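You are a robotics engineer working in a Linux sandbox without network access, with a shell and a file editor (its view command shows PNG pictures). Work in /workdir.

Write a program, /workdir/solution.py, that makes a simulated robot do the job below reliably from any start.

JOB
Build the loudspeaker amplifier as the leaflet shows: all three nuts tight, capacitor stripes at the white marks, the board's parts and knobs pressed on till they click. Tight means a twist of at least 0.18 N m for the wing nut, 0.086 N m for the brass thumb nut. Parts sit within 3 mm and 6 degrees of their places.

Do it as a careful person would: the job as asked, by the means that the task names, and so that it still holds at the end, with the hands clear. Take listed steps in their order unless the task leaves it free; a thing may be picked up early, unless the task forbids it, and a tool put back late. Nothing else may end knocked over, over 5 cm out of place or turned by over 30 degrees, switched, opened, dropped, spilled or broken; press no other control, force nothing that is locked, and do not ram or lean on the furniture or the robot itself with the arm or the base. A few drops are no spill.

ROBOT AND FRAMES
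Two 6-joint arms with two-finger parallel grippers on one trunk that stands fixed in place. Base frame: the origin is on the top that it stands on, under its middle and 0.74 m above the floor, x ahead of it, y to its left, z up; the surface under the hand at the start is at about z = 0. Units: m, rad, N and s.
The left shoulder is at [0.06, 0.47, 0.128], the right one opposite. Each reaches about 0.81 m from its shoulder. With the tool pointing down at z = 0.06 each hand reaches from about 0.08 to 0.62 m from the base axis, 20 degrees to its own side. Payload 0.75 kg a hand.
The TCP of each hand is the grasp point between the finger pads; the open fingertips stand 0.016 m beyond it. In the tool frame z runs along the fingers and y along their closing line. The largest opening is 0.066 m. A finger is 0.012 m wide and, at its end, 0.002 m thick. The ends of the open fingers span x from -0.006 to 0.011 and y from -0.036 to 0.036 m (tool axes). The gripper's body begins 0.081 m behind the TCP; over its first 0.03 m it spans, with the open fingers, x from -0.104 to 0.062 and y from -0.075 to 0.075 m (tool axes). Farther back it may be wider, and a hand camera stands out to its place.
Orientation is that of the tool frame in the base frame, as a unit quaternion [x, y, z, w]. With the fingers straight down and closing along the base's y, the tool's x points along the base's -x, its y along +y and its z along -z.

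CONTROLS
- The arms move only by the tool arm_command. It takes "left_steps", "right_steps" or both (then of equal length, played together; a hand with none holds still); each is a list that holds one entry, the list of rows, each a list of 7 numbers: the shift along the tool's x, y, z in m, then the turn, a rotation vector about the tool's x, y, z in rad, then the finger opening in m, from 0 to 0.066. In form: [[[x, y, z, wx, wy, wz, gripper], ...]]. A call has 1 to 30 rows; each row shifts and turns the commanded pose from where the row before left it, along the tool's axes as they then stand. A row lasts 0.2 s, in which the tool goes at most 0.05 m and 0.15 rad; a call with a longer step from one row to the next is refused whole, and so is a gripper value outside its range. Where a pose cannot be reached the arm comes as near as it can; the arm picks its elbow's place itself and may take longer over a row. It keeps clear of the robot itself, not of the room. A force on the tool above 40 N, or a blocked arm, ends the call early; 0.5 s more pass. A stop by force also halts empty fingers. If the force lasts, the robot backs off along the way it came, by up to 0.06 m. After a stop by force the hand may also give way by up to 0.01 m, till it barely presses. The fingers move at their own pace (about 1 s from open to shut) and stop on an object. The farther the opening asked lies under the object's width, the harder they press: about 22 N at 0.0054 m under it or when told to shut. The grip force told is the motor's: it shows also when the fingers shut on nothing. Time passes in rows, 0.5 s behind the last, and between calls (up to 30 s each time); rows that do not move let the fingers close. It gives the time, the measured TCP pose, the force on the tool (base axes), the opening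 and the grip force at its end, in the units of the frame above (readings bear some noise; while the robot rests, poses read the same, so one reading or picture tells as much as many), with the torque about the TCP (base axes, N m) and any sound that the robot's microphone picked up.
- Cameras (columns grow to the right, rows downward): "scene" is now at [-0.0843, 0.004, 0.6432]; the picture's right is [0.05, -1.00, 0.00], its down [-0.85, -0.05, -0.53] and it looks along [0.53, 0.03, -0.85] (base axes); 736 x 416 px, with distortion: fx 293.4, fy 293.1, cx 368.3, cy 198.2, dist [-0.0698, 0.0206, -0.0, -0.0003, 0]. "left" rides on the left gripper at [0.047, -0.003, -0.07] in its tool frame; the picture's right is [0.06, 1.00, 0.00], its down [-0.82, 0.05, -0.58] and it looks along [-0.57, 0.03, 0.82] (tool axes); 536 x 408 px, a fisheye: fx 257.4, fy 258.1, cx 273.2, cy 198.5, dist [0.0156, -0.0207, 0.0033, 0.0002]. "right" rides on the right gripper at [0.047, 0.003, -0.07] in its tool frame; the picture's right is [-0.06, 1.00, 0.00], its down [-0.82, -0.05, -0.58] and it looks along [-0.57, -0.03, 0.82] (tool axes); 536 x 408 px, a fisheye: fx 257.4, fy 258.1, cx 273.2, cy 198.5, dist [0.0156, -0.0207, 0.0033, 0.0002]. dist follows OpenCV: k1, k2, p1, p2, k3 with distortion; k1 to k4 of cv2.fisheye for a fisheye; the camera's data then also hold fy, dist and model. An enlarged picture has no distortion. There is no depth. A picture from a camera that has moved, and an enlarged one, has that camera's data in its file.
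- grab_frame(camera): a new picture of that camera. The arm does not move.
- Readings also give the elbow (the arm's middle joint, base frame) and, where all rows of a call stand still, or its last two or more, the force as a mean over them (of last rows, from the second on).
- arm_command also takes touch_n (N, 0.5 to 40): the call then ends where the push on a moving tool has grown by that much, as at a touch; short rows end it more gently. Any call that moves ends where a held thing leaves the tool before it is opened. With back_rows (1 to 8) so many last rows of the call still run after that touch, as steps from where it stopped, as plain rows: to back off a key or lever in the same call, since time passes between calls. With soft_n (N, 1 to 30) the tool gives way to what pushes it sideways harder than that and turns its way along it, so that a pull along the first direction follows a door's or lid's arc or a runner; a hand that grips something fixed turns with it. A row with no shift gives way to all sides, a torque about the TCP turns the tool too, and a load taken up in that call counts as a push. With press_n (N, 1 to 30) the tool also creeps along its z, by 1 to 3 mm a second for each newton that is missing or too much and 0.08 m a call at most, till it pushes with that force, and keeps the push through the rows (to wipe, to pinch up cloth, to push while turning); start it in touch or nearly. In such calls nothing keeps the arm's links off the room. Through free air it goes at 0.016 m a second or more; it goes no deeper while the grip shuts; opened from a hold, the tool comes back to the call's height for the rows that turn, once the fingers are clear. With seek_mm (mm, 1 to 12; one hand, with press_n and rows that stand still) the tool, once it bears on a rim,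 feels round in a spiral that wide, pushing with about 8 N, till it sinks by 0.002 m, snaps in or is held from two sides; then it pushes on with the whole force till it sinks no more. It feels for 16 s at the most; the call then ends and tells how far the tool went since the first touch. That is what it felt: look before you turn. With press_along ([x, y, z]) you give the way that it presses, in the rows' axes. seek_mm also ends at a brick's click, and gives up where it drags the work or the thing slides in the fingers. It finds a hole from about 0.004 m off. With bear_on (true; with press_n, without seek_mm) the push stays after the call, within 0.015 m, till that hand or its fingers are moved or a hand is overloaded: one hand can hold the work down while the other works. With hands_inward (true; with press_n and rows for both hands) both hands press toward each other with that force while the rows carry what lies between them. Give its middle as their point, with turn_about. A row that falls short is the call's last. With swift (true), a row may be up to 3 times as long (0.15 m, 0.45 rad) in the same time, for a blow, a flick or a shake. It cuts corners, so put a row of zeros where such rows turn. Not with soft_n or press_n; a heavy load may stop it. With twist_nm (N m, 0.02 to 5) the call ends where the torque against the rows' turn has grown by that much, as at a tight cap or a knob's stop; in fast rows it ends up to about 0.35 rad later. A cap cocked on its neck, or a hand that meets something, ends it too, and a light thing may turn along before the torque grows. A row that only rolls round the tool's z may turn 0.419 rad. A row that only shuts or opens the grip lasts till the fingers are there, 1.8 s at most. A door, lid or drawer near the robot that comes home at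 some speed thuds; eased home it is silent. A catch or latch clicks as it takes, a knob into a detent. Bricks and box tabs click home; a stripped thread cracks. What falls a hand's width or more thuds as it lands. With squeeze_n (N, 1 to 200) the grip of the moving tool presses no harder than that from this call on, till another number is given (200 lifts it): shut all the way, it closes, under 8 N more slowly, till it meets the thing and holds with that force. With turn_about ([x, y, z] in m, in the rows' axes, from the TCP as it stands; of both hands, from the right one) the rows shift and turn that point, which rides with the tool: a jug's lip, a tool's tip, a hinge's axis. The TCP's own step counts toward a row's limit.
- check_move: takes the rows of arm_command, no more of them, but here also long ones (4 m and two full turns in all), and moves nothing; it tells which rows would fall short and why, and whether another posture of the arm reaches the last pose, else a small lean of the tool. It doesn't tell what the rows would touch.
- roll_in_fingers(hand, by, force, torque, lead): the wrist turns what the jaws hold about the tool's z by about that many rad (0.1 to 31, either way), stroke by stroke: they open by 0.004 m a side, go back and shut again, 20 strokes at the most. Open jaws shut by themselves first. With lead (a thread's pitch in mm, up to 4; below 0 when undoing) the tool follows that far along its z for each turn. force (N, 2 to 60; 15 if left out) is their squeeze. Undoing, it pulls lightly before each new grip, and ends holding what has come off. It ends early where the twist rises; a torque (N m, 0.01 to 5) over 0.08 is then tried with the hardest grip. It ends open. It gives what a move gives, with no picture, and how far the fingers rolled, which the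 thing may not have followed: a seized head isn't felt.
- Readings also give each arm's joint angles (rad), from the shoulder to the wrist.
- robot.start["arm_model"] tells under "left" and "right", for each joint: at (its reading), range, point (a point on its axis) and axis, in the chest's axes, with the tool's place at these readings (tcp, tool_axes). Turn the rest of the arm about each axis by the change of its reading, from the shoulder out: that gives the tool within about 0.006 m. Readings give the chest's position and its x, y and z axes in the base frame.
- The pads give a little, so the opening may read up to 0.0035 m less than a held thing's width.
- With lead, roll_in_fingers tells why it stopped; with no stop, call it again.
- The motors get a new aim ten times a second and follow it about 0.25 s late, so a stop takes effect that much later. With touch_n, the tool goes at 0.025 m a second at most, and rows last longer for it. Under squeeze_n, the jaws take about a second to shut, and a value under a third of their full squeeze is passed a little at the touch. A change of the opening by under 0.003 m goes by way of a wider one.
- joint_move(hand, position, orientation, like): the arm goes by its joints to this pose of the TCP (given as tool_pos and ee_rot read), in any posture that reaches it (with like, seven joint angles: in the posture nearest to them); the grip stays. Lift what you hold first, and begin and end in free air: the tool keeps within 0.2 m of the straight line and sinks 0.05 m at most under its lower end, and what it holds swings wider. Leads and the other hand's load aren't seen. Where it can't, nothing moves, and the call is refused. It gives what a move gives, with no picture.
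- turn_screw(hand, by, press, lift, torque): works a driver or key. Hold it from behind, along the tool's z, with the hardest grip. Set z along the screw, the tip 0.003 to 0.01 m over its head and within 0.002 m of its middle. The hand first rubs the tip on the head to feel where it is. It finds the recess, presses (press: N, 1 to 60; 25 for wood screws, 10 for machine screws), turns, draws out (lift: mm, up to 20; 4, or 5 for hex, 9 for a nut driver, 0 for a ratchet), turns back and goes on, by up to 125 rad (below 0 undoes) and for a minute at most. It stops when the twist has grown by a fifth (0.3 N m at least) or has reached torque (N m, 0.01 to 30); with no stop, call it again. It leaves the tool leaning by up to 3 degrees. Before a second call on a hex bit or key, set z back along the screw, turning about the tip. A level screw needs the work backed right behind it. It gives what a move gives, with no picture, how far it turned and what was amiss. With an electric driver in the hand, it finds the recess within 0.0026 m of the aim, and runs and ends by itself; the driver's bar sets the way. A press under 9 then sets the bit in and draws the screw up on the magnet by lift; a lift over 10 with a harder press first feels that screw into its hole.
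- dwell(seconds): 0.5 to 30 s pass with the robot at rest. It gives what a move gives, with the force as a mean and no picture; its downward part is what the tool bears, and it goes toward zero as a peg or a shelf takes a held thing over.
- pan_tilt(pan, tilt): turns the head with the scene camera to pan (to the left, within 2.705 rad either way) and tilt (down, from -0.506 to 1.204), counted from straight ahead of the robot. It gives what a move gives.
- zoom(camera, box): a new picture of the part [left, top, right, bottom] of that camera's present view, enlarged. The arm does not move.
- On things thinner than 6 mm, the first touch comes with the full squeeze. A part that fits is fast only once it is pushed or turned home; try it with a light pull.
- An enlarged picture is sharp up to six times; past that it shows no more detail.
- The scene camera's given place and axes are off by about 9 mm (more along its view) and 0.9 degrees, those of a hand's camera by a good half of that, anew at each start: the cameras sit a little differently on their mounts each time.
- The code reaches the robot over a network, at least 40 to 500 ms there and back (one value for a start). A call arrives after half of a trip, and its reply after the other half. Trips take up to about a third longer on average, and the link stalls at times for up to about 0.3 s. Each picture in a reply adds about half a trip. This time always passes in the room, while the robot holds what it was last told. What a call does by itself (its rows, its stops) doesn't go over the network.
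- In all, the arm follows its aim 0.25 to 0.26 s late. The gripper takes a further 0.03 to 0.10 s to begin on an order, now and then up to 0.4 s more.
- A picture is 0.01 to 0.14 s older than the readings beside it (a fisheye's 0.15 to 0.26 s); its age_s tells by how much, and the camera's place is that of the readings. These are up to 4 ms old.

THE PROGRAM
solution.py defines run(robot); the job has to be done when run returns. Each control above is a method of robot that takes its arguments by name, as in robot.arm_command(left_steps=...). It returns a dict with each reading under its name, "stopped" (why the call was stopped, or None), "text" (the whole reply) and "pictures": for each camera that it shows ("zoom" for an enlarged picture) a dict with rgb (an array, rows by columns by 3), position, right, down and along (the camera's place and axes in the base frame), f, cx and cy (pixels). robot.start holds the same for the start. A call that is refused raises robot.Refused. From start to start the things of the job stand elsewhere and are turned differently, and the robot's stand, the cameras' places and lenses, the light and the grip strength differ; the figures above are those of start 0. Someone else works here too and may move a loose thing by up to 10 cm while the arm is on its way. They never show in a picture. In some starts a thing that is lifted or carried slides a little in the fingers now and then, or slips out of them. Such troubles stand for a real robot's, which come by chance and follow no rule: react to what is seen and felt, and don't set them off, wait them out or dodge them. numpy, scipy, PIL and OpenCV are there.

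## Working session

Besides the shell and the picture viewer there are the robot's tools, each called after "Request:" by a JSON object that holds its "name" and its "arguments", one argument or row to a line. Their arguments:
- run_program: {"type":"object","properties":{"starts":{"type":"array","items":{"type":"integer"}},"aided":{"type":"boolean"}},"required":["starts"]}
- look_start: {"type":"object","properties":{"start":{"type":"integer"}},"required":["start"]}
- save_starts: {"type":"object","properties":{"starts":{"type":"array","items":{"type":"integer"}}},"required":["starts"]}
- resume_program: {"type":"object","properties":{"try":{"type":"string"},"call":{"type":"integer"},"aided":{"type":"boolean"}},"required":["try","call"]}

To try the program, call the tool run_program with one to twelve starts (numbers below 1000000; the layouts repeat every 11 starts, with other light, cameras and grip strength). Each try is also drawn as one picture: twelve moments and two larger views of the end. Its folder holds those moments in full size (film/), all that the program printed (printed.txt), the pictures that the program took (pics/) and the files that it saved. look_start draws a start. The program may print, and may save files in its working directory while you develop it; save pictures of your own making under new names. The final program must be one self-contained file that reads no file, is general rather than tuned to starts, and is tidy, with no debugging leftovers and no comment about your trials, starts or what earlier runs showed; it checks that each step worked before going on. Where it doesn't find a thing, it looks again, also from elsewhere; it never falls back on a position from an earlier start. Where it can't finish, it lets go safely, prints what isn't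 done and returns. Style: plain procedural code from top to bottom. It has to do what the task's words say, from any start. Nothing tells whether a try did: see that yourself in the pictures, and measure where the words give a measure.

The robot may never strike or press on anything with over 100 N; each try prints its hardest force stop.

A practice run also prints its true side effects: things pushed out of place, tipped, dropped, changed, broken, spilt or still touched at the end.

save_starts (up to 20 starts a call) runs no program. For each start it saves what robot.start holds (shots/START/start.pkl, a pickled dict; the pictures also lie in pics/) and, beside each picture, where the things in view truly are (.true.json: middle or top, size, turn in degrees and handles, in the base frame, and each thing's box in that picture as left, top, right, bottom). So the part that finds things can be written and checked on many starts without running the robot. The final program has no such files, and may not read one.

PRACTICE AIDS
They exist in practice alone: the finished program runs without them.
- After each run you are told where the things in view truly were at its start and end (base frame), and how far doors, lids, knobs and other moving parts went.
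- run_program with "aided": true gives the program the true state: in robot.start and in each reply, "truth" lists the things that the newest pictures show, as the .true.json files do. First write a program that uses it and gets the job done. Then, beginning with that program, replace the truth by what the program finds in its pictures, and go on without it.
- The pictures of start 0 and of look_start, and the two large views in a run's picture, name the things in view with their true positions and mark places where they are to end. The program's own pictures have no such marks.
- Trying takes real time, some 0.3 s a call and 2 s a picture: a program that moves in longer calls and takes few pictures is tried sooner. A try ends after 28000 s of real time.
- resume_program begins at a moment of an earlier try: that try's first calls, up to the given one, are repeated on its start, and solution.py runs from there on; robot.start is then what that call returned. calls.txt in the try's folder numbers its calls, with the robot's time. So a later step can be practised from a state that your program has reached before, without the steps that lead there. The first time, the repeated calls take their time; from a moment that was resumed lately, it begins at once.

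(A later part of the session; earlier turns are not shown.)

```bash
cd /workdir && cat src/j_skills.py
```

```text
# ---------------------------------------------------------------- looking closely

# How far a held part may be from where it is thought to be.
LOOKED_AT, JUST_TAKEN, PUSHED = 0.4 * MM, 1.2 * MM, 2 * MM


def around(hand, point, but=None):
    """What may hide or back a thing near this point in a hand's picture."""
    sunk = [(shape, raised(pose, -2 * MM)) for shape, pose in fixtures()[1:] + things_in_place(but)]
    return near(sunk, point, 0.05) + [fingers_of(hand)]


def look_at(hand, thing):
    """Fits a loose thing where it is expected in a hand's picture."""
    kind, pose = thing['kind'], thing['pose']
    shape, reach = SHAPES[kind], 0.008
    picture = hand_picture(hand, corners_of(shape, pose, reach))
    middle = moved(pose, shape['centre'])
    angles = np.arange(-90, 90, 12) if kind == 'wing nut' else [0] if PARTS[kind][2] == 0 and abs(pose[2, 2]) > 0.9 else [0, -6, 6]
    poses = [nudged(pose, np.r_[0, 0, 0, 0, 0, angle]) for angle in np.radians(angles)]
    belief = spread_about(middle, pose, (6, 6, 1.2), (3, 3, 10))
    found = best_fit(picture, kind, poses, reach, belief, around(hand, middle, thing), guesses=[pose])
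    note('look', kind, found['score'], found['share'], twist_between(pose, found['pose']) * 1000)  # DBG
    note_fit('look ' + kind, picture, [(shape, found['pose'])], around(hand, middle, thing))  # DBG
    return found


def look_for(hand, thing):
    """Finds a loose thing where it is expected; if that leaves doubt, in any other way in which it could lie nearby."""
    kind, expected, found = thing['kind'], thing['pose'], look_at(hand, thing)
    shape = SHAPES[kind]
    if found['score'] < (0.3 if kind in ('board', 'transformer', 'wing nut') else 0.45):
        picture = hand_picture(hand, corners_of(shape, expected, 0.03))
        others = around(hand, moved(expected, shape['centre']), thing)
        again = fit(picture, shape, found['pose'], spread(1, 1), others, (5, 3, 2))
        thing.update(pose=None, last=expected if thing['last'] is None else thing['last'])
        reach = 0.015 if again['score'] > 0.25 else 0.11
        rivals = find_kind(picture, kind, [fingers_of(hand)], moved(expected, shape['centre']), reach + shape['size'])
        thing['pose'] = expected
        note('second look', again['score'], [(round(one['score'], 2), (twist_between(found['pose'], one['pose']) * 1000).round()) for one in rivals])  # DBG
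        note_fit('second ' + kind, picture, [(shape, one['pose']) for one in rivals[:1]], others)  # DBG
        if rivals and rivals[0]['score'] > again['score'] + 0.1:
            return rivals[0]
    if found['score'] < (0.33 if kind in ('pad', 'disc') else 0.22) / (1 + misses_at(kind, expected)):
        missed(thing)
    return found


def look_in_hand(hand):
    """Fits the held part between the fingers: as it was, slid down by its weight, or tipped over between the pads."""
    held = ARMS[hand]['held']
    shape = SHAPES[held['kind']]
    picture = hand_picture(hand, corners_of(shape, tool_pose(hand) @ held['grip'], 0.005))
    picture['gain'] = 1.4 * picture['gain']
    tool, fingers = tool_pose(hand), [fingers_of(hand)]
    pose, pads = tool @ held['grip'], moved(tool, PAD_POINT)
    rough = facing(picture, moved(pose, shape['centre']), 1.5 * shape['size'] + 0.005, min(shape['size'] / 40, 0.4 * MM))
    leans = [np.arctan2(one[2, 0], one[2, 2]) for one in (tool, held['carried'])]
    trials = [('still', 0.0, tool, (0.6, 0.15, 0.12), 0.3)]
    trials += [('slid', 0.0, tool @ about_y(lean), (held['doubt'] / MM / 3, 0.15, 4), 0.5) for lean in leans[:1 + int(abs(wrapped(leans[0] - leans[1])) > 0.3)]]
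    trials += [('tipped', tip, tool, (0.6, 0.15, 2), 12) for tip in np.radians([0, -25, 25, -55, 55, -85, 85])]
    best, best_merit = pose, 0.1
    for way, tip, axes, shifts, pitch in trials:
        if way == 'tipped' and best_merit > (0.3 if tip else 0.4 if held['doubt'] < PUSHED else 1):
            continue
        belief = spread_about(pads, pose, shifts, (0.3, pitch, 0.8), axes)
        start = shift(*pads) @ frame(rotation(tip * tool[:3, 1])) @ shift(*-pads) @ pose
        found = fit(rough, shape, start, belief, fingers, (14, 10, 7, 5, 3), step=3)
        found = fit(picture, shape, found['pose'], belief, fingers, (6, 4, 3, 2), start)
        across, _, up = (found['pose'] - pose)[:3, 3] @ axes[:3, :3]
        if way == 'still':
            merit = found['score'] * np.exp(-0.1 * (across / held['doubt']) ** 2)
        elif held['doubt'] >= PUSHED or way == 'slid' and up < 0:
            merit = found['score'] * 0.8 - 0.02
        else:
            merit = found['score'] * 0.8 - (0.1 if way == 'slid' else 0.16)
        if merit > best_merit:
            best, best_merit = found['pose'], merit
        if way != 'tipped' or best is found['pose']: note('in hand', held['kind'], way, found['score'], twist_between(held['grip'], inv(tool) @ found['pose'])[[0, 2, 4]] * 1000, 'CHOSEN' * (best is found['pose']))  # DBG
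    note_fit('hand ' + held['kind'], picture, [(shape, best)], fingers)  # DBG
    held.update(grip=inv(tool) @ best, carried=tool, doubt=LOOKED_AT if best is not pose else held['doubt'])


def look_at_seat(hand, carrier, seat):
    """Where a seat is for this arm, from a wide picture of what carries it, which is known anew from that."""
    shape, pose = SHAPES[carrier], pose_of(carrier)
    point = (pose @ seat)[:3, 3]
    picture = hand_picture(hand)
    others = [one for one in things_in_place() if one[0] is not shape] + [fingers_of(hand)] + held_by(hand)
    belief = spread_about(point, pose, (1.5, 1.5, 0.7), (0.15, 0.15, 0.5))
    found = fit(picture, shape, pose, belief, others, (12, 9, 7, 5, 3, 2))
    if found['edges'] < 0.5:
        belief = spread_about(point, pose, (8, 8, 0.7), (0.15, 0.15, 3))
        wider = fit(picture, shape, pose, belief, others, (36, 28, 20, 14, 9, 7, 5, 3, 2))
        found = wider if wider['edges'] > found['edges'] + 0.05 else found
    note('seat', carrier, found['score'], found['edges'], found['count'], twist_between(pose @ seat, found['pose'] @ seat) * 1000)  # DBG
    note_fit('seat ' + carrier, picture, [(shape, found['pose'])], others)  # DBG
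    if found['edges'] < 0.2:
        raise RuntimeError(f'the {carrier} is not where it was')
    follow_fixture('chassis' if carrier == 'board' else carrier, pose @ seat, found['pose'] @ seat)
    return found['pose'] @ seat


def look_at_seated(hand, thing):
    """Finds a part's seat, and how high the part stands over it (None if the part isn't there)."""
    kind = thing['kind']
    seat = look_at_seat(hand, STEPS[kind][0], thing['seat'])
    thing['pose'] = turned_like(seat, thing['pose']) if kind in NUTS else seat
    found = look_at(hand, thing)
    thing['pose'] = turned_like(seat, found['pose']) if kind in NUTS else seat
    sight = unit(moved(found['pose'], SHAPES[kind]['centre']) - (tool_pose(hand) @ ARMS[hand]['mount'])[:3, 3])
    off, rise = np.cross(sight, found['pose'][:3, 3] - seat[:3, 3]), np.cross(sight, UP)
    height = np.clip(off @ rise / (rise @ rise + 0.03), -3 * MM, entry_of(kind, thing['seat']))
    note('SEATED', kind, found['score'], height * 1000, norm(off - height * rise) * 1000, norm(rise), thing['fast'], tru())  # DBG
    return seat, height if found['score'] > 0.12 and norm(off - height * rise) < 3.5 * MM else None


def turned_like(pose, like):
    """The pose turned about its z so as to come nearest to another."""
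    turn = pose[:3, :3].T @ like[:3, :3]
    return pose @ about_z(np.arctan2(turn[1, 0] - turn[0, 1], turn[0, 0] + turn[1, 1]))


def spun_like(kind, pose, like):
    """Of the poses that a part can't be told from, the one nearest to another."""
    if PARTS[kind][2] == 0:
        return turned_like(pose, like)
    return min((pose @ spin for spin in spins(kind)), key=lambda one: norm(twist_between(one, like)[3:]))


# ---------------------------------------------------------------- handling a part

def grips(hand, width):
    return -4.5 * MM < ARMS[hand]['width'] - width < 2 * MM


def missed(thing):
    WORLD['misses'].append((thing['kind'], thing['pose']))
    thing['pose'] = None
    raise RuntimeError(f'the {thing["kind"]} is not where it was')


def sits_as_planned(move):
    """Looks at the held part, and tells whether it sits in the fingers nearly as the move has it."""
    thing, planned = move['thing'], inv(move['hold'])
    if ARMS[move['hand']]['width'] < SHUT:
        raise RuntimeError(f'the {thing["kind"]} has slipped out')
    look_in_hand(move['hand'])
    thing['grip'] = spun_like(thing['kind'], thing['grip'], planned)
    change = twist_between(planned, thing['grip'])
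    return norm(change[:3]) < 5 * MM and norm(change[3:]) < 0.2


def take(move):
    """Picks a part up. Gives False if it lies or sits otherwise than the move was planned for."""
    hand, thing = move['hand'], move['thing']
    arm, kind = ARMS[hand], thing['kind']
    arm['opening'] = min(move['width'] + 2 * PLAY, WIDEST)
    travel(hand, raised(move['start'] @ move['hold'], HOVER), 2)
    thing.update(pose=move['start'], tries=thing['tries'] + 1)
    thing['pose'] = pose = spun_like(kind, look_for(hand, thing)['pose'], move['start'])
    change = twist_between(move['start'], pose)
    if norm(change[:3]) > 6 * MM or norm(change[3:]) > 0.2:
        note('REPLAN', change * 1000)  # DBG
        return False
    arm['opening'] = min(move['width'] + PLAY, WIDEST)
    goal = (turned_like(pose, move['start']) if is_round(kind) else pose) @ move['hold']
    lower_onto(hand, goal, PAD_POINT, (0.022, 0.012, 0.005), 1.1 * MM)
    note('at grip', twist_between(goal, tool_pose(hand)) * 1000)  # DBG
    if norm(miss_of(tool_pose(hand), goal, PAD_POINT)[:3]) > 4.5 * MM:
        thing['tries'] += 3
        raise RuntimeError(f'the fingers do not get round the {kind}')
    grip = inv(tool_pose(hand)) @ pose
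    set_grip(hand, 0.0)
    note('shut', arm['width'] * 1000, move['width'] * 1000, twist_between(goal, tool_pose(hand)) * 1000)  # DBG
    if arm['width'] < SHUT:
        missed(thing)
    if not grips(hand, move['width']):
        raise RuntimeError(f'the fingers did not close on the {kind} as they should')
    middle = moved(grip, np.array(GRIPS[kind][0]) * MM)
    grip = shift(y=-middle[1]) @ grip
    thing.update(pose=None, last=pose, grip=grip, width=move['width'], carried=goal, doubt=JUST_TAKEN)
    arm['held'] = thing
    glide(hand, raised(goal, HOVER), 0.03, 2)
    return sits_as_planned(move)


def height_over(hand, seat):
    return (inv(seat) @ tool_pose(hand) @ ARMS[hand]['held']['grip'])[2, 3]


def bring(move, height):
    """Carries the held part to a height over its goal. Tells whether it still sits as planned."""
    travel(move['hand'], raised(move['goal'], height) @ inv(move['thing']['grip']), 2)
    return sits_as_planned(move)


def sink(hand, seat, level):
    """Lowers the held part to a level over a seat, or till it stays well behind. Gives the height that it gets to."""
    start, first = tool_pose(hand), height_over(hand, seat)
    aim = height = first
    while aim > level and height - aim < 4 * MM:
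        aim = max(level, aim - (9 * MM if aim == first else 6 * MM if first - aim < 15 * MM else 12 * MM))
        glide(hand, raised(start, aim - first), 0.01, 1, bearing=True)
        height = height_over(hand, seat)
        note('sink', height * 1000, aim * 1000)  # DBG
    return height


def withdraw(hand, opening):
    """Takes the load off the hand, opens it and lifts it clear."""
    steer(hand, [ARMS[hand]['joints']])
    set_grip(hand, opening)
    glide(hand, raised(tool_pose(hand), HOVER), 0.03, 2)


def let_go(hand):
    thing, ARMS[hand]['held'] = ARMS[hand]['held'], None
    thing['pose'] = tool_pose(hand) @ thing['grip']
    withdraw(hand, thing['width'] + 0.7 * PLAY)


def set_down(move):
    """Rests the held part on a free spot or in its slot in the tray, to be taken in another grip."""
    hand, thing, goal = move['hand'], move['thing'], move['goal']
    if not bring(move, HOVER):
        return
    if move['slot']:
        goal = look_at_seat(hand, 'small tray', inv(WORLD['small tray']) @ goal)
        if not thread_on(hand, goal, 6 * MM, ()):
            return fumble(hand)
        sink(hand, goal, -2 * MM)
    else:
        lower_onto(hand, raised(goal, 4 * MM) @ inv(thing['grip']), PAD_POINT, (0.012, 0.004), 3 * MM)
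        sink(hand, frame(None, goal[:3, 3]), -3 * MM)
    let_go(hand)
    thing.update(pose=goal if move['slot'] else shift(*(thing['pose'] - goal)[:2, 3]) @ goal, fumbles=0)
    thing['pose'] = look_for(hand, thing)['pose']


def lay_down(hand):
    """Puts the held part on the nearest free spot in whatever way it hangs."""
    thing = ARMS[hand]['held']
    shape = SHAPES[thing['kind']]
    for spot in sorted(free_spots(shape['size'], room(thing)), key=lambda spot: norm(spot - tool_pose(hand)[:3, 3])):
        pose = about_z(np.arctan2(*(spot - SHOULDERS[hand])[1::-1])) @ about_y(np.pi)
        lowest = min(moved(pose @ thing['grip'], shape['point'])[:, 2].min(), -0.017)
        pose = shift(*spot - [*moved(pose @ thing['grip'], shape['centre'])[:2], lowest]) @ pose
        if within_limits(hand, joints_for(hand, raised(pose, HOVER))):
            travel(hand, raised(pose, HOVER))
            sink(hand, frame(None, (pose @ thing['grip'])[:3, 3]), -2 * MM)
            let_go(hand)
            thing.update(pose=None, last=thing['pose'], fumbles=0)
            return


def entry_of(kind, seat):
    """How far over its seat a part meets its guide; the plain studs are shorter than the threaded ones."""
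    plain = kind == 'spacer' and (seat[0, 3] - BOARD_MIDDLE * MM) * seat[1, 3] < 0
    return (STEPS[kind][2] - 4 * plain) * MM


def offer(hand, seat, entry):
    """Lowers the held part onto the guide that begins so high over a seat. Gives the height that it gets to."""
    thing = ARMS[hand]['held']
    foot = moved(thing['grip'], (0, 0, SHAPES[thing['kind']]['low'][2]))
    lower_onto(hand, raised(seat, entry + 2.5 * MM) @ inv(thing['grip']), foot, (0.016, 0.009, 0.004), 0.7 * MM)
    note('offered', twist_between(seat, tool_pose(hand) @ thing['grip']) * 1000)  # DBG
    height = sink(hand, seat, entry - 5.5 * MM)
    note('sunk', (inv(seat) @ tool_pose(hand) @ thing['grip'])[:3, 3] * 1000)  # DBG
    return height


def thread_on(hand, seat, entry, offers=OFFERS):
    """Offers the held part to its bolt, stud or slot, and feels for it once the plain offers are used up. Tells whether it is on."""
    held = ARMS[hand]['held']
    outward, sideways = np.array([*offers, (-1.5, 0)][min(held['fumbles'], len(offers))]) * MM
    away = unit((seat[:3, 3] - SHOULDERS[hand]) * [1, 1, 0])
    height = offer(hand, shift(*outward * away + sideways * np.cross(UP, away)) @ seat, entry)
    if height > entry - 2.5 * MM and held['fumbles'] >= len(offers):
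        press(hand, 5, 3, seek_mm=3)
        note('sought', (inv(seat) @ tool_pose(hand) @ held['grip'])[:3, 3] * 1000)  # DBG
        if height_over(hand, seat) < entry - 2.5 * MM and offers:
            held['doubt'] = PUSHED
            look_in_hand(hand)
    place = inv(seat) @ tool_pose(hand) @ held['grip']
    return place[2, 3] < entry - 2.5 * MM and place[2, 2] > 0.95 and norm(place[:2, 3]) < max(4.5 * MM, 0.3 * SHAPES[held['kind']]['size'])


def click_on(hand, seat, entry):
    """Presses the held part on till it clicks, feeling for its holes if it stays on their rims. Tells whether it clicked."""
    WORLD['clicked'] = False
    offer(hand, seat, entry)
    for force, feel in ((6, False), (6, True), (10, False)):
        if not WORLD['clicked']:
            press(hand, force, 3 if feel else 10, **{'seek_mm': 4} if feel else {})
            thing = ARMS[hand]['held']  # DBG
            note('pressed', force, feel, (inv(seat) @ tool_pose(hand) @ thing['grip'])[:3, 3] * 1000)  # DBG
            if not WORLD['clicked']: snap(hand, 'pressed ' + thing['kind'], corners_of(SHAPES[thing['kind']], seat, 0.012))  # DBG
    return WORLD['clicked']


def fumble(hand):
    """Lifts a part that did not go on, for another try."""
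    note('FUMBLE')  # DBG
    thing = ARMS[hand]['held']
    thing.update(fumbles=thing['fumbles'] + 1, doubt=PUSHED)
    steer(hand, [ARMS[hand]['joints']])
    glide(hand, raised(tool_pose(hand), 0.025), 0.03)


def put_on(move):
    """Puts the held part on its seat and lets go; a nut gets its first turn."""
    hand, thing = move['hand'], move['thing']
    kind, carrier = thing['kind'], STEPS[thing['kind']][0]
    entry, clicks = entry_of(kind, move['seat']), carrier == 'board'
    if not bring(move, entry + 0.022):
        return
    seat = pose_of(carrier) @ move['seat'] if kind == 'board' else look_at_seat(hand, carrier, move['seat'])
    if not (click_on if clicks else thread_on)(hand, seat, entry):
        return fumble(hand)
    thing.update(seat=move['seat'], hand=hand, fast=0, felt=True, done=clicks,
                 over=inv(WORLD['chassis']) @ raised(seat @ inv(thing['grip']), HOVER))
    if kind in NUTS:
        joints, point = ARMS[hand]['joints'], moved(thing['grip'], (0, 0, 0))
        place = moved(tool_pose(hand), point)
        stroke(hand, raised(tool_pose(hand), -5 * MM), point, place, joints[5], min(joints[5] + 4, 2.1))
    elif not clicks:
        thing['fast'] = int(sink(hand, seat, -2 * MM) < 2.5 * MM)
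    let_go(hand)
    thing['pose'] = turned_like(pose_of(carrier) @ move['seat'], thing['pose']) if kind in NUTS else pose_of(carrier) @ move['seat']
    if clicks: snap(hand, 'done ' + kind, corners_of(SHAPES[kind], seat, 0.012))  # DBG


# ---------------------------------------------------------------- turning a nut

def twist(hand, reply):
    return -read_pose(reply, hand)[:3, 2] @ reply[hand + '_wrist_torque']


def rolled_to(hand, pose, point, place, angle):
    """The readings for a pose with the hand rolled to an angle, and a point of it brought over a place by the wrist."""
    joints = np.r_[joints_for(hand, pose)[:5], angle]
    return by_wrist(hand, joints, point, np.r_[(place - moved(tool_pose(hand, joints), point))[:2], 0])


def stroke(hand, pose, point, place, start, end):
    """Rolls the hand from one angle to another about a point of it, which stays over a place, or till the twist grows."""
    angles = np.linspace(start, end, int(abs(end - start) / 0.142) + 2)[1:]
    for part in np.array_split(angles, (len(angles) + 29) // 30):
        reply = steer(hand, [rolled_to(hand, pose, point, place, angle) for angle in part], twist_nm=0.1)
        if reply['stopped']:
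            break
    return reply


def stroke_start(hand, pose, length, thing):
    """The wrist's reading from which strokes of this length have the most room."""
    angles = np.arange(-2.55, 2.81, 0.1) - ARMS[hand]['offsets'][5]
    joints = np.c_[np.tile(joints_for(hand, pose)[:5], (len(angles), 1)), angles]
    gap = gaps(hand, joints, BODY_BALLS, room(thing))[1][:, :len(BODY_BALLS)].min(1)
    starts = angles[angles + length + 0.7 < angles[-1]]
    rooms = [gap[(angles > start - 0.3) & (angles < start + length + 0.7)].min() for start in starts]
    note('stroke room', max(rooms) * 1000)  # DBG
    return starts[np.argmax(np.array(rooms) - 1e-4 * starts)]


def tighten(hand, kind):
    """Turns on in small steps while the twist is high. Tells whether the nut is tight."""
    enough, slipping = NUTS[kind][2:]
    readings = []
    while len(readings) < 50 and ARMS[hand]['joints'][5] + ARMS[hand]['offsets'][5] < 2.9 and ARMS[hand]['width'] > 0.009:
        readings.append(twist(hand, roll(hand, 0.025, 2)))
        if readings[-1] > enough - 0.04:
            readings += [twist(hand, roll(hand, 0, 1)) for _ in range(3)]
        note('tighten', readings[-1], ARMS[hand]['joints'][5] * 1000, ARMS[hand]['width'] * 1000)  # DBG
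        if len(readings) > 3 and np.mean(readings[-4:]) > enough or len(readings) > 15 and np.mean(readings[-12:]) > slipping:
            return True
        if len(readings) > 4 and np.mean(readings[-5:]) < 0.085:
            break
    return False


def screw_down(hand, thing, seat, height):
    """Comes down on a nut that is on its thread, runs it down stroke by stroke and tightens it.

    The trim makes up for the arm's drift from its command, and the pull of the gripped nut tells where that truly is.
    """
    arm, kind = ARMS[hand], thing['kind']
    pitch, length = NUTS[kind][:2]
    opening = max(GRIPS[kind][1]) * MM + 1.2 * PLAY
    lean, trim, pulled = WORLD['chassis'] @ thing['over'], np.zeros(3), np.zeros(3)
    lean = shift(*-moved(lean, PAD_POINT * UP)) @ lean
    start = stroke_start(hand, shift(*moved(seat, (0, 0, 0.007))) @ lean, length, thing)
    wings = arm['joints'][5] + heading(inv(tool_pose(hand)) @ thing['pose'])
    for count in range(20):
        begin = start + ((wings - start + 0.3) % np.pi - 0.3) * (kind == 'wing nut')
        place = moved(seat, (0, 0, max(height + 0.006, 0.0075))) + pulled
        pose = shift(*place + trim * UP) @ lean
        set_grip(hand, opening)
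        if count == 0:
            roll(hand, begin - arm['joints'][5], int(abs(begin - arm['joints'][5]) / 0.4) + 1)
            lower_onto(hand, tool_pose(hand, rolled_to(hand, pose, PAD_POINT, place, begin)), PAD_POINT, (0.022, 0.012, 0.005), 1.1 * MM)
        else:
            stroke(hand, pose, PAD_POINT, place + trim, arm['joints'][5], begin)
        for _ in range(4):
            miss = place - moved(tool_pose(hand), PAD_POINT)
            note('regrip', miss * 1000, trim * 1000, pulled * 1000, (begin - arm['joints'][5]) * 1000)  # DBG
            trim = np.clip(trim + 0.6 * miss, -0.012, 0.012)
            pose = shift(*place + trim * UP) @ lean
            if norm(miss[:2]) < 2 * MM and abs(miss[2]) < 2.5 * MM and abs(begin - arm['joints'][5]) < 0.1:
                break
            steer(hand, [rolled_to(hand, pose, PAD_POINT, place + trim, begin)] * 2)
        free = moved(tool_pose(hand), PAD_POINT)
        set_grip(hand, 0.0)
        thing['felt'] = arm['width'] > (min(GRIPS[kind][1]) - 3) * MM
        if not thing['felt']:
            raise RuntimeError(f'the fingers slip off the {kind}')
        reply = stroke(hand, pose, PAD_POINT, place + trim, begin, start + length)
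        note('turn', begin, arm['joints'][5], 'w', arm['width'] * 1000, 'twist', twist(hand, reply), 'h', height * 1000, (place - moved(tool_pose(hand), PAD_POINT)) * 1000, reply['stopped'])  # DBG
        wings = arm['joints'][5]
        height -= (wings - begin) * pitch * MM / (2 * np.pi)
        pulled = np.clip(0.85 * pulled + 0.45 * (moved(tool_pose(hand), PAD_POINT) - free), -0.004, 0.004) * [1, 1, 0]
        if (reply['stopped'] or twist(hand, reply) > 0.1) and tighten(hand, kind):
            thing['fast'] += 1
            break
        if reply['stopped']:
            trim[:] = 0
    withdraw(hand, opening)
```

```bash
cd /workdir && cat src/k_job.py src/f_arms.py
```

```text
# ---------------------------------------------------------------- the job

def make_fast(thing):
    """Looks at a part that has been put on its seat, and counts it done or goes on with it. A nut that isn't seen is felt for."""
    hand, kind = thing['hand'], thing['kind']
    over = WORLD['chassis'] @ thing['over']
    if norm((tool_pose(hand) - over)[:3, 3]) > 0.012:
        travel(hand, over, 2)
    seat, height = look_at_seated(hand, thing)
    if height is None and kind in NUTS and thing['felt']:
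        height = 3 * MM
    if height is None:
        thing.update(pose=None, last=seat, seat=None)
        raise RuntimeError(f'the {kind} has not stayed on its seat')
    if thing['fast'] > 1 or height < ((3 if thing['fast'] else -9) if kind in NUTS else 8 if thing['fast'] else 5) * MM:
        thing['done'] = True
    elif kind in NUTS:
        screw_down(hand, thing, seat, min(max(height, 0), entry_of(kind, thing['seat']) - 4 * MM))
    else:
        note('NOT FAST', kind)  # DBG
        thing.update(pose=raised(seat, height), seat=None)


def advance(kind):
    """Takes the next step towards filling a seat for this kind of part."""
    checkpoint('advance ' + kind)  # DBG
    TN[:] = [kind.split()[0] if 'knob' not in kind else 'knob']  # DBG
    holder = next((hand for hand, arm in ARMS.items() if arm['held']), None)
    begun = [thing for thing in WORLD['things'] if thing['seat'] is not None and not thing['done']]
    known = [thing for thing in loose_things(kind) if thing['pose'] is not None]
    if begun:
        return make_fast(begun[0])
    if holder:
        move = plan(ARMS[holder]['held'], holder)
    elif known:
        move = min((plan(thing) for thing in known), key=lambda move: move['cost'])
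    else:
        return hunt(loose_things(kind)[0])
    if np.isinf(move['cost']):
        if holder:
            lay_down(holder)
        for thing in known:
            WORLD['misses'].append((kind, thing['pose']))
            thing['pose'] = None
        raise RuntimeError(f'no hand gets at the {kind}')
    note('MOVE', kind, move['hand'], move['cost'], 'seat' if move['seat'] is not None else 'rest', move['goal'][:3, 3], 'lean', np.degrees(np.arccos(-move['hold'][2, 2])), 'w', move['width'], holder)  # DBG
    if kind == 'board' and move['seat'] is not None and not holder:
        travel(move['hand'], raised(move['goal'] @ move['hold'], HOVER), 2)
        look_at_seat(move['hand'], 'chassis', move['seat'])
    if holder or take(move):
        set_down(move) if move['seat'] is None else put_on(move)


def recover(kind):
    """After a trouble: lets go of what shouldn't be held, lifts the hands clear, looks over the bench and sees what is on a seat."""
    for hand, arm in ARMS.items():
        thing = arm['held']
        if thing:
            set_grip(hand, arm['opening'])
        if thing and (arm['width'] < SHUT or thing['seat'] is not None):
            arm['held'], thing['last'] = None, tool_pose(hand)
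            thing['pose'] = None if thing['seat'] is None else pose_of(STEPS[thing['kind']][0]) @ thing['seat']
        if is_low(hand):
            withdraw(hand, 0.0 if arm['held'] else max(arm['opening'], arm['width'] + 0.7 * PLAY))
    look_over()
    for thing in loose_things(kind) if STEPS[kind][0] == 'chassis' else []:
        for seat in free_seats(kind) if thing['pose'] is not None else []:
            place = inv(WORLD['chassis'] @ seat) @ thing['pose']
            if norm(place[:2, 3]) < 4 * MM and abs(place[2, 2]) > 0.95 and kind in NUTS and 'over' in thing:
                thing.update(seat=seat, felt=True)
            elif norm(place[:3, 3]) < 4 * MM and place[2, 2] > 0.95 and kind not in NUTS:
                thing.update(pose=WORLD['chassis'] @ seat, seat=seat, done=True)


def build():
    """Goes through the leaflet's steps, and gives up on one only after many troubles."""
    for kind in STEPS:
        troubles, upset = 0, False
        for _ in range(30 * PARTS[kind][0]):
            if not free_seats(kind):
                break
            try:
                if upset:
                    recover(kind)
                upset = False
                advance(kind)
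            except RuntimeError as trouble:
                note('TROUBLE', kind, trouble)  # DBG
                troubles, upset = troubles + 1, True
                if troubles > 3 + PARTS[kind][0] and give_up(kind): break  # DBG
                if troubles > 6 + 2 * PARTS[kind][0]:
                    raise
            except Exception: troubles, upset = troubles + 1, crashed(troubles)  # DBG
            if overtime(): return  # DBG
        else:
            raise RuntimeError(f'the {kind} does not go on')


def stand_clear():
    for hand, arm in ARMS.items():
        if arm['held'] and arm['width'] > SHUT and arm['held']['seat'] is None:
            lay_down(hand)
        elif is_low(hand):
            withdraw(hand, max(arm['opening'], arm['width'] + 0.7 * PLAY))
        park(hand)


def run(robot):
    wake(robot)
    try:
        survey()
        for hand in ARMS:
            find_mount(hand)
            calibrate(hand)
        build()
    except RuntimeError as trouble:
        print('Stopped:', trouble)
    checkpoint('end')  # DBG
    try:
        stand_clear()
    except RuntimeError as trouble:
        print('The hands could not be parked:', trouble)
    missing = [kind for kind in STEPS if free_seats(kind)]
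    print('Not done: ' + ', '.join(missing) if missing else 'The amplifier is built.')


# ---------------------------------------------------------------- the arms

SHOULDERS = {'left': np.array([0.06, 0.47, 0.128]), 'right': np.array([0.06, -0.47, 0.128])}
JOINTS_LOW = np.array([-2.6, -1.1, 0.5, -2.0, 0.3, -2.88])
JOINTS_HIGH = np.array([2.6, 1.17, 2.9, 2.0, 2.14, 2.88])
WIDEST, SHUT = 0.066, 0.0007
ARMS = {}


def turned(axis, angle):
    c, s, zero = np.cos(angle), np.sin(angle), 0 * angle
    rows = [[c, zero, s], [zero, zero + 1, zero], [-s, zero, c]] if axis == 'y' else [[c, -s, zero], [s, c, zero], [zero, zero, zero + 1]]
    return np.moveaxis(np.array(rows), (0, 1), (-2, -1))


def links(hand, joints):
    """The ideal arm's tool pose, and the places of its upper arm's corner, its elbow and its wrist."""
    q = np.moveaxis(joints, -1, 0)
    upper = turned('z', q[0]) @ turned('y', q[1])
    fore = upper @ turned('y', q[2])
    corner = SHOULDERS[hand] + 0.3 * upper[..., 2]
    elbow = corner + 0.0595 * upper[..., 0]
    wrist = elbow + 0.3 * fore[..., 2]
    pose = np.zeros(joints.shape[:-1] + (4, 4))
    pose[..., :3, :3] = fore @ turned('z', q[3]) @ turned('y', q[4]) @ turned('z', q[5])
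    pose[..., :3, 3], pose[..., 3, 3] = wrist + 0.2 * pose[..., :3, 2], 1
    return pose, corner, elbow, wrist


def ideal_joints(hand, pose):
    """The ideal arm's joint angles for a tool pose; out of reach, those of the arm stretched towards it."""
    x, y, z = np.moveaxis(pose[..., :3, 3] - 0.2 * pose[..., :3, 2] - SHOULDERS[hand], -1, 0)
    upper, kink = np.hypot(0.0595, 0.3), np.arctan2(0.0595, 0.3)
    bend = np.arccos(np.clip((x * x + y * y + z * z - upper ** 2 - 0.09) / (0.6 * upper), -1, 1))
    waist = np.arctan2(y, x)
    shoulder = np.arctan2(np.hypot(x, y), z) - np.arctan2(0.3 * np.sin(bend), upper + 0.3 * np.cos(bend)) - kink
    rest = np.swapaxes(turned('z', waist) @ turned('y', shoulder + bend + kink), -1, -2) @ pose[..., :3, :3]
    return np.stack([waist, shoulder, bend + kink, np.arctan2(rest[..., 1, 2], rest[..., 0, 2]),
                     np.arccos(np.clip(rest[..., 2, 2], -1, 1)), np.arctan2(rest[..., 2, 1], -rest[..., 2, 0])], -1)


def tool_pose(hand, joints=None):
    """Where the fingers truly are at these joint readings (or at the latest ones)."""
    arm = ARMS[hand]
    return arm['base'] @ links(hand, (arm['joints'] if joints is None else joints) + arm['offsets'])[0] @ arm['tool']


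def joints_for(hand, pose):
    arm = ARMS[hand]
    return ideal_joints(hand, inv(arm['base']) @ pose @ inv(arm['tool'])) - arm['offsets']


def within_limits(hand, joints):
    true = joints + ARMS[hand]['offsets']
    return ((true > JOINTS_LOW) & (true < JOINTS_HIGH)).all(-1)


def read_pose(reply, hand):
    return frame(Rotation.from_quat(reply[hand + '_ee_rot']).as_matrix(), reply[hand + '_tool_pos'])


def take_readings(reply):
    for hand, arm in ARMS.items():
        if hand + '_tool_pos' in reply:
            arm.update(joints=ideal_joints(hand, read_pose(reply, hand)), width=reply[hand + '_width'])


def call(control, **arguments):
    try:
        reply = getattr(WORLD['robot'], control)(**arguments)
    except WORLD['robot'].Refused as refusal:
        raise RuntimeError(str(refusal))
    take_readings(reply)
    WORLD['clicked'] |= any(sound in str(reply.get('heard')) for sound in ('snap', 'click'))
    note_call(control, arguments, reply)  # DBG
    return reply


def aim_for(hand, joints, way):
    """The pose to command so that joints which sag and drag, having last moved this way, end at these readings."""
    reach = 0.3 * np.sin(joints[1]) + 0.06 * np.cos(joints[1]) + 0.3 * np.sin(joints[1] + joints[2]) - 0.4
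    sag = np.array([0, -6 - 60 * reach, 1 + 35 * reach, 0, -2, 0])
    drag = np.array([2.5, 11 + 20 * reach, 7, 2.8, 3.2, 3.2])
    return links(hand, joints + (sag + way * drag) / 1000)[0]


def row_between(start, end, opening):
    step = inv(start) @ end
    return [*map(float, step[:3, 3]), *map(float, rotation_vector(step)), float(opening)]


def send(hand, rows, **options):
    """Runs rows on one arm, and keeps track of the pose that it is told to hold."""
    arm = ARMS[hand]
    reply = call('arm_command', **{hand + '_steps': [rows]}, **options)
    for row in rows:
        arm['aim'] = arm['aim'] @ frame(rotation(row[3:6]), row[:3])
    if reply['stopped'] or 'press_n' in options:
        arm.update(aim=links(hand, arm['joints'])[0], way=np.zeros(6), loaded=True)
    return reply


def follow(hand, path, rest=0, bearing=False):
    """Moves through joint readings, a row for each, and then rests so many rows. With bearing, it may end against something."""
    arm = ARMS[hand]
    for first in range(0, len(path), 26):
        part = np.vstack([arm['joints'], path[first:first + 26]])
        if not arm['loaded']:
            arm['aim'] = aim_for(hand, part[0], arm['way'])
        aim, rows, arm['loaded'] = arm['aim'], [], bearing
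        for index in range(1, len(part)):
            change = part[min(index + 2, len(part) - 1)] - part[max(index - 3, 0)]
            arm['way'] = np.sign(change) * (abs(change) > 0.0005)
            goal = aim_for(hand, part[index], arm['way'])
            rows.append(row_between(aim, goal, arm['opening']))
            aim = goal
        rows += [row_between(aim, aim, arm['opening'])] * (rest if first + 26 >= len(path) else 0)
        stopped = send(hand, split_rows(rows))['stopped']
        if stopped:
            raise RuntimeError(stopped)


def split_rows(rows):
    """Divides the rows that are longer than a row may be."""
    short = []
    for *step, opening in rows:
        parts = int(max(norm(step[:3]) / 0.049, norm(step[3:]) / 0.149)) + 1
        short += [[value / parts for value in step] + [opening]] * parts
    return short[:30]


def glide(hand, goal, speed=0.05, rest=0, bearing=False):
    """Moves the tool along a straight line."""
    start = tool_pose(hand)
    twist = twist_between(start, goal)
    count = int(max(norm(twist[:3]) / (0.2 * speed), norm(twist[3:]) / 0.1)) + 1
    poses = np.array([nudged(start, twist * (index + 1) / count) for index in range(count)])
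    follow(hand, joints_for(hand, poses), rest, bearing)


def by_wrist(hand, joints, point, miss):
    """The readings at which the wrist alone has moved a point of the tool by a miss (x, y and turn about the vertical)."""
    poses = tool_pose(hand, joints + 1e-4 * np.eye(7, 6)[3:])
    slopes = [np.r_[(moved(pose, point) - moved(poses[3], point))[:2], twist_between(poses[3], pose)[5]] for pose in poses[:3]]
    return joints + np.r_[0, 0, 0, 1e-4 * np.linalg.lstsq(np.transpose(slopes), miss, rcond=0.02)[0]]


def miss_of(pose, goal, point):
    return np.r_[moved(goal, point) - moved(pose, point), twist_between(pose, goal)[5]]


def lower_onto(hand, goal, point, heights, tolerance):
    """Comes down on a pose from these heights, so that a point of the tool (in its frame) ends on its place.

    The large joints stick when they turn back, so they only go down, and the wrist makes up for the miss sideways.
    It stops short where the hand bears on something.
    """
    arm = ARMS[hand]
    glide(hand, raised(goal, heights[0]), 0.025)
    glide(hand, raised(goal, heights[1]), 0.012)
    for index, height in enumerate([*heights[2:], *[0] * 6]):
        miss = miss_of(tool_pose(hand), goal, point)
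        note('lower', -miss * 1000)  # DBG
        drop = min(miss[2] + height, 0) * (miss[2] + height < -1.2 * MM)
        if index >= len(heights) - 1 and not drop and norm(miss[:2]) < tolerance and abs(miss[3]) < 0.012:
            break
        joints = joints_for(hand, raised(tool_pose(hand), drop))
        joints = by_wrist(hand, joints, point, 0.8 * miss[[0, 1, 3]])
        follow(hand, np.linspace(arm['joints'], joints, int(-drop / (2 * MM)) + 2)[1:])
        if drop < -3.5 * MM and miss_of(tool_pose(hand), goal, point)[2] - miss[2] < -0.2 * drop:
            note('blocked', drop * 1000)  # DBG
            break


def roll(hand, angle, count, **options):
    """Turns the hand about its own axis in so many rows; with no angle, it stands still."""
    return send(hand, [[0.0] * 5 + [float(angle / count), float(ARMS[hand]['opening'])]] * count, **options)


def press(hand, force, count, **options):
    """Pushes straight down with a force (N) for so many rows."""
    return roll(hand, 0, count, press_n=force, press_along=[-float(value) for value in tool_pose(hand)[2, :3]], **options)


def steer(hand, path, **options):
    """Commands joint readings, a row for each, with no allowance for drag; at the present ones, that takes the load off."""
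    arm = ARMS[hand]
    aims = [arm['aim']] + [aim_for(hand, joints, 0) for joints in path]
    arm.update(way=np.zeros(6), loaded=True)
    return send(hand, split_rows([row_between(start, end, arm['opening']) for start, end in zip(aims, aims[1:])]), **options)


def set_grip(hand, opening):
    ARMS[hand]['opening'] = min(opening, WIDEST)
    return roll(hand, 0, 2)


def raised(pose, height):
    return shift(z=height) @ pose
```

```bash
cd /workdir && cat src/i_plan.py
```

```text
# ---------------------------------------------------------------- choosing a hand, a grip and a place

# In the leaflet's order: what carries the part, its seats there, and how far above a seat it meets its guide (mm).
STEPS = {
    'pad': ('chassis', [(*BOLT, PLATE)], 47),
    'transformer': ('chassis', [(*BOLT, 11)], 44),
    'disc': ('chassis', [(*BOLT, 41)], 14),
    'wing nut': ('chassis', [(*BOLT, 44)], 11),
    'spacer': ('chassis', [(BOARD_MIDDLE + x, y, PLATE) for x, y in STUDS], 23),
    'board': ('chassis', [(BOARD_MIDDLE, 0, 22)], 11),
    'thumb nut': ('chassis', [(BOARD_MIDDLE + x, y, 22.6) for x, y in STUDS[:2]], 9.2),
    'capacitor': ('board', CAPACITOR_SEATS, 6),
    'sink': ('board', [SINK_SEAT], 6),
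    'card': ('board', [CARD_SEAT], 6),
    'fuse': ('board', [FUSE_SEAT], 6),
    'red knob': ('board', KNOB_SEATS[:1], 10),
    'black knob': ('board', KNOB_SEATS[1:], 10),
}

# Where the pads hold a part, its widths for closing lines spaced evenly round it, and how low the fingertips may reach (mm).
GRIPS = {
    'pad': ((0, 0, 0), [56], -0.8),
    'transformer': ((0, 0, 14), [58.5], 2),
    'disc': ((0, 0, 0), [44], -0.8),
    'wing nut': ((0, 0, 6.7), [13, 32] * 2, 1.2),
    'spacer': ((0, 0, 6.5), [12], 1.2),
    'board': ((-2, 2, 9), [21.7, 15.5] * 2, 4),
    'thumb nut': ((0, 0, 7.5), [16], 2),
    'capacitor': ((0, 0, 17), [22] * 12, 2),
    'fuse': ((0, 0, 7), [4.7, 18.8] * 2, 1.2),
    'card': ((0, 0, 16), [5.6, 38] * 2, 2),
    'sink': ((0, 0, 17), [14, 36] * 2, 2),
    'red knob': ((0, 0, 8.5), [17.7], 2),
    'black knob': ((0, 0, 8.5), [17.7], 2),
}
# For each nut: its thread's pitch (mm), the turn of a stroke (rad), and two readings of the twist (N m, with the wrist's
# friction): the one to stop at, and the least that shows it tight when the fingers slip on it before that.
NUTS = {'wing nut': (1.0, np.pi, 0.34, 0.28), 'thumb nut': (0.7, 4.2, 0.24, 0.125)}
# Where the first offers of a part to a bolt or stud aim (mm outwards, and sideways): a blocked arm drifts outwards.
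OFFERS = ((-0.6, 0), (-0.6, 0), (-0.6, 1), (-0.6, -1))
PAD_POINT = np.array([3, 0, 12]) * MM
HOVER = 0.03
PLAY = 0.009
MOVE_COST = 1.5


def free_seats(kind):
    """The seats for this kind that are still empty, in the frame of what carries them."""
    taken = [thing['seat'] for thing in WORLD['things'] if thing['kind'] == kind and thing['done']]
    return [shift(*np.array(place) * MM) for place in STEPS[kind][1]
            if all(norm(seat[:2, 3] - np.array(place[:2]) * MM) > MM for seat in taken)]


def grasps(kind):
    """The ways to hold a part: the tool's poses in the part's frame, and the widths between the fingers."""
    point, widths, floor = GRIPS[kind]
    poses, spans = [], []
    for index, pitch in ((index, pitch) for index in range(len(widths)) for pitch in np.radians(np.arange(-180, 180, 5))):
        pose = about_y(np.pi + pitch) @ shift(*-PAD_POINT)
        tips = moved(pose, [(-1.9 * MM, 0, 0.016), (8.05 * MM, 0, 0.016)]) / MM + [0, 0, point[2]]
        depth = max(widths[(index + len(widths) // 4) % len(widths)] / 2 - 0.8, 0)
        back = -np.sign(np.sin(pitch)) * min(0, depth - (-np.sign(np.sin(pitch)) * tips[:, 0]).max())
        up = max(0, floor - tips[:, 2].min()) - max(0, tips[:, 2].max() + 1 - SHAPES[kind]['high'][2] / MM) * (abs(pitch) > 1.6)
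        poses.append(shift(*np.array(point) * MM) @ about_z(2 * np.pi * index / len(widths)) @ shift(back * MM, 0, up * MM) @ pose)
        spans.append(widths[index] * MM)
    return np.array(poses), np.array(spans)


def reach_costs(hand, poses, holds, rise=HOVER, wrist=0.0):
    """How awkward each grasp of a part in each pose is for an arm, the room left aside; infinite where it can't be done."""
    upright = np.einsum('pk,gkc->pgc', poses[:, 2, :3], holds[:, :3, :3])
    where = np.nonzero((abs(upright[..., 1]) < 0.3) & (upright[..., 2] < 0) & (upright[..., 0] > -0.86) & (upright[..., 0] < 0.72))
    tools = poses[where[0]] @ holds[where[1]]
    cost = 0.4 * upright[where][:, 0] ** 2 + 10 * upright[where][:, 1] ** 2
    for height in (0, rise):
        joints = joints_for(hand, raised(tools, height)) + ARMS[hand]['offsets']
        spare = np.minimum(joints - JOINTS_LOW, JOINTS_HIGH - joints)
        cost += np.where(spare.min(1) > 0, 3 * (np.maximum(0.25 - spare, 0) ** 2).sum(1), np.inf)
    costs = np.full(upright.shape[:2], np.inf, np.float32)
    costs[where] = cost + 0.03 * joints[:, 3] ** 2 + 0.005 * (joints[:, 5] - wrist) ** 2 + 3 * np.maximum(0.9 - joints[:, 2], 0) ** 2
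    return costs


def mind_room(hand, costs, poses, holds, openings, space):
    """Adds to the costs of grasps for lack of room."""
    for opening in set(openings):
        where = np.nonzero(np.isfinite(costs) & (openings == opening))
        if len(where[0]):
            balls = hand_balls(min(opening, WIDEST))
            gap = gaps(hand, joints_for(hand, poses[where[0]] @ holds[where[1]]), balls, space)[1]
            body = np.minimum(gap[:, :len(BODY_BALLS)].min(1), gap[:, len(balls):].min(1))
            beside = gap[:, :len(balls)][:, balls[:, 2] < 0.005].min(1)
            lack = np.maximum(1 - body / 0.012, 0) + 0.4 * np.maximum(1 - beside / 0.005, 0) + np.maximum(-gap.min(1) / (0.7 * MM), 0)
            costs[where] += np.where(gap.min(1) > -3 * MM, lack, np.inf)


def free_spots(size, space):
    """Level spots with room for a part of this size: some that both arms get near, and some that are wide open."""
    spots = np.mgrid[0.06:0.52:0.015, -0.34:0.44:0.015, 0:1].reshape(3, -1).T
    spots = spots[in_work_area(spots)]
    spots[:, 2] = [level_at(spot) for spot in spots]
    clear = np.maximum((np.einsum('spc,nc->nsp', space['normal'][:, 2:], spots) - space['offset'][:, 2:]).max(2),
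                       norm(spots[:, None, :2] - space['middle'][:, :2], axis=2) - space['radius'])
    clear = np.where(space['offset'][:, 1] > spots[:, 2:] + MM, clear, 1.0).min(1) - size
    strain = np.array([norm((spots - shoulder)[:, :2], axis=1) for shoulder in SHOULDERS.values()])
    merit = np.minimum(clear, 0.03) + 0.1 * np.minimum(norm(spots[:, :2], axis=1), 0.22)
    chosen = []
    for count, excess in ((10, strain.max(0) - 0.54), (13, abs(strain[0] - 0.4) - 0.05), (16, abs(strain[1] - 0.4) - 0.05)):
        for index in np.argsort(0.3 * np.maximum(excess, 0) - merit):
            if len(chosen) < count and clear[index] > 0.006 and all(norm(spots[index] - spot) > 0.045 for spot in chosen):
                if all(abs(level_at(spots[index] + polar(size + 0.004, way, 0)) - spots[index, 2]) < MM for way in range(0, 360, 45)):
                    chosen.append(spots[index])
    return chosen


def resting_ways(kind):
    """The ways in which a part can be set down for a new grip; a round one lies with its y level."""
    ways = []
    for way in rest_poses(kind, 0.0):
        if way[2, 2] > 0.5:
            ways += [way @ spin for spin in spins(kind)]
        elif way[2, 2] > -0.5 and kind != 'wing nut':
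            ways += [way @ about_z(roll) for roll in ((np.pi / 2, -np.pi / 2) if is_round(kind) else (0,))]
    return np.array(ways)


def is_round(kind):
    return len(set(GRIPS[kind][1])) == 1


def spins(kind):
    """The turns about its axis that leave a part looking the same."""
    count = PARTS[kind][2] or 24
    return [about_z(2 * np.pi * index / count) for index in range(count)]


def seat_costs(hand, kind, goals, holds, openings, space):
    """How awkward each grasp is for putting the part on each seat."""
    lean = np.arccos(np.clip(-holds[:, 2, 2], -1, 1))
    entry = STEPS[kind][2] * MM
    goals = raised(goals, entry / 2 if kind in NUTS else 0.002 if kind in ('pad', 'disc') else 0.0)
    costs = reach_costs(hand, goals, holds, entry + 0.02, -2.0 * (kind in NUTS))
    costs += 25 * lean if kind in NUTS else 9 * lean ** 2 + 0.5 * (openings > 0.02) if kind == 'fuse' else 1.5 * lean ** 2
    mind_room(hand, costs, goals, holds, openings, space)
    return costs


def plan(thing, holder=None):
    """The next move for a part: straight to a seat, or to a resting place from which it gets there in the fewest moves.

    For a part that a hand holds already, the move starts from that grip; after many fumbles, it has to be set down first.
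    After many tries, chance has a say in the grasp.
    """
    kind, space = thing['kind'], room(thing)
    pose = tool_pose(holder) @ thing['grip'] if holder else thing['pose']
    holds, widths = grasps(kind)
    lying = is_round(kind) and abs(pose[2, 2]) < 0.7
    rolled = about_z(np.arctan2(-thing['grip'][1, 0], thing['grip'][1, 1]) if holder and is_round(kind) else
                     np.arctan2(pose[2, 1], pose[2, 0]) if lying else 0.0)
    ends = [np.eye(4)] + [shift(z=0.012) @ about_y(np.pi)] * int(kind == 'spacer' and lying)
    starts, ways = np.array([pose @ rolled @ end @ spin for end in ends for spin in spins(kind)]), resting_ways(kind)
    if kind == 'capacitor' or holder:
        holds, starts, ways = rolled @ holds, starts @ inv(rolled), ways @ inv(rolled)
    if holder:
        holds, widths = np.vstack([holds, inv(thing['grip'])[None]]), np.r_[widths, thing['width']]
        taking = np.full((len(ARMS), 1, len(holds)), np.inf)
        taking[list(ARMS).index(holder), 0, -1] = 0
    else:
        taking = np.array([reach_costs(hand, starts, holds) for hand in ARMS])
        for hand, costs in zip(ARMS, taking):
            mind_room(hand, costs, starts, holds, widths + PLAY, space)
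        taking += WORLD['dice'].uniform(0, 0.3 * np.clip(thing['tries'] - 3, 0, 5), taking.shape)
    seats = [seat @ spin for seat in free_seats(kind) for spin in spins('thumb nut' if kind in NUTS else kind)]
    goals = pose_of(STEPS[kind][0]) @ np.array(seats)
    seating = np.array([seat_costs(hand, kind, goals, holds, widths + 0.7 * PLAY, space) for hand in ARMS])
    if holder and thing['fumbles'] > (1 if STEPS[kind][0] == 'board' else len(OFFERS)):
        seating[..., -1] = np.inf
    spots = free_spots(SHAPES[kind]['size'], space) if (taking + seating.min(1)[:, None]).min() > MOVE_COST else []
    slots = [slot @ spin for slot in tray_seats(kind) for spin in spins(kind)
             if spots and kind == 'fuse' and thing['fumbles'] < 3 and not near(things_in_place(thing), slot[:3, 3], 0.008)]
    rests = np.array([shift(*spot) @ way for spot in spots for way in ways] + slots).reshape(-1, 4, 4)
    resting = np.array([reach_costs(hand, rests, holds) for hand in ARMS])
    checked = np.zeros(len(rests), bool)
    while True:
        onward, ahead = seating.min(1), np.full(len(rests), np.inf, np.float32)
        for _ in range(3 if spots else 0):
            ahead = np.minimum(ahead, MOVE_COST + (resting + onward[:, None]).min((0, 2)))
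            onward = np.minimum(onward, (resting + ahead[:, None]).min(1))
        total = taking + onward[:, None]
        if np.isinf(total.min()):
            note('no plan', kind, pose[:3, 3].round(3), np.isfinite(taking).sum((1, 2)), np.isfinite(seating).sum((1, 2)), len(spots))  # DBG
            return dict(cost=np.inf)
        arm, start, hold = np.unravel_index(total.argmin(), total.shape)
        move = dict(thing=thing, hand=list(ARMS)[arm], cost=float(total.min()), width=widths[hold], start=starts[start], hold=holds[hold])
        if seating[arm, :, hold].min() <= onward[arm, hold]:
            return dict(move, seat=seats[seating[arm, :, hold].argmin()], goal=goals[seating[arm, :, hold].argmin()])
        rest = (resting[arm, :, hold] + ahead).argmin()
        if checked[rest]:
            return dict(move, seat=None, goal=rests[rest], slot=rest >= len(rests) - len(slots))
        there = slice(rest - rest % len(ways), rest - rest % len(ways) + len(ways))
        for hand, costs in zip(ARMS, resting):
            mind_room(hand, costs[there], rests[there], holds, widths + PLAY, space)
        checked[there] = True
```

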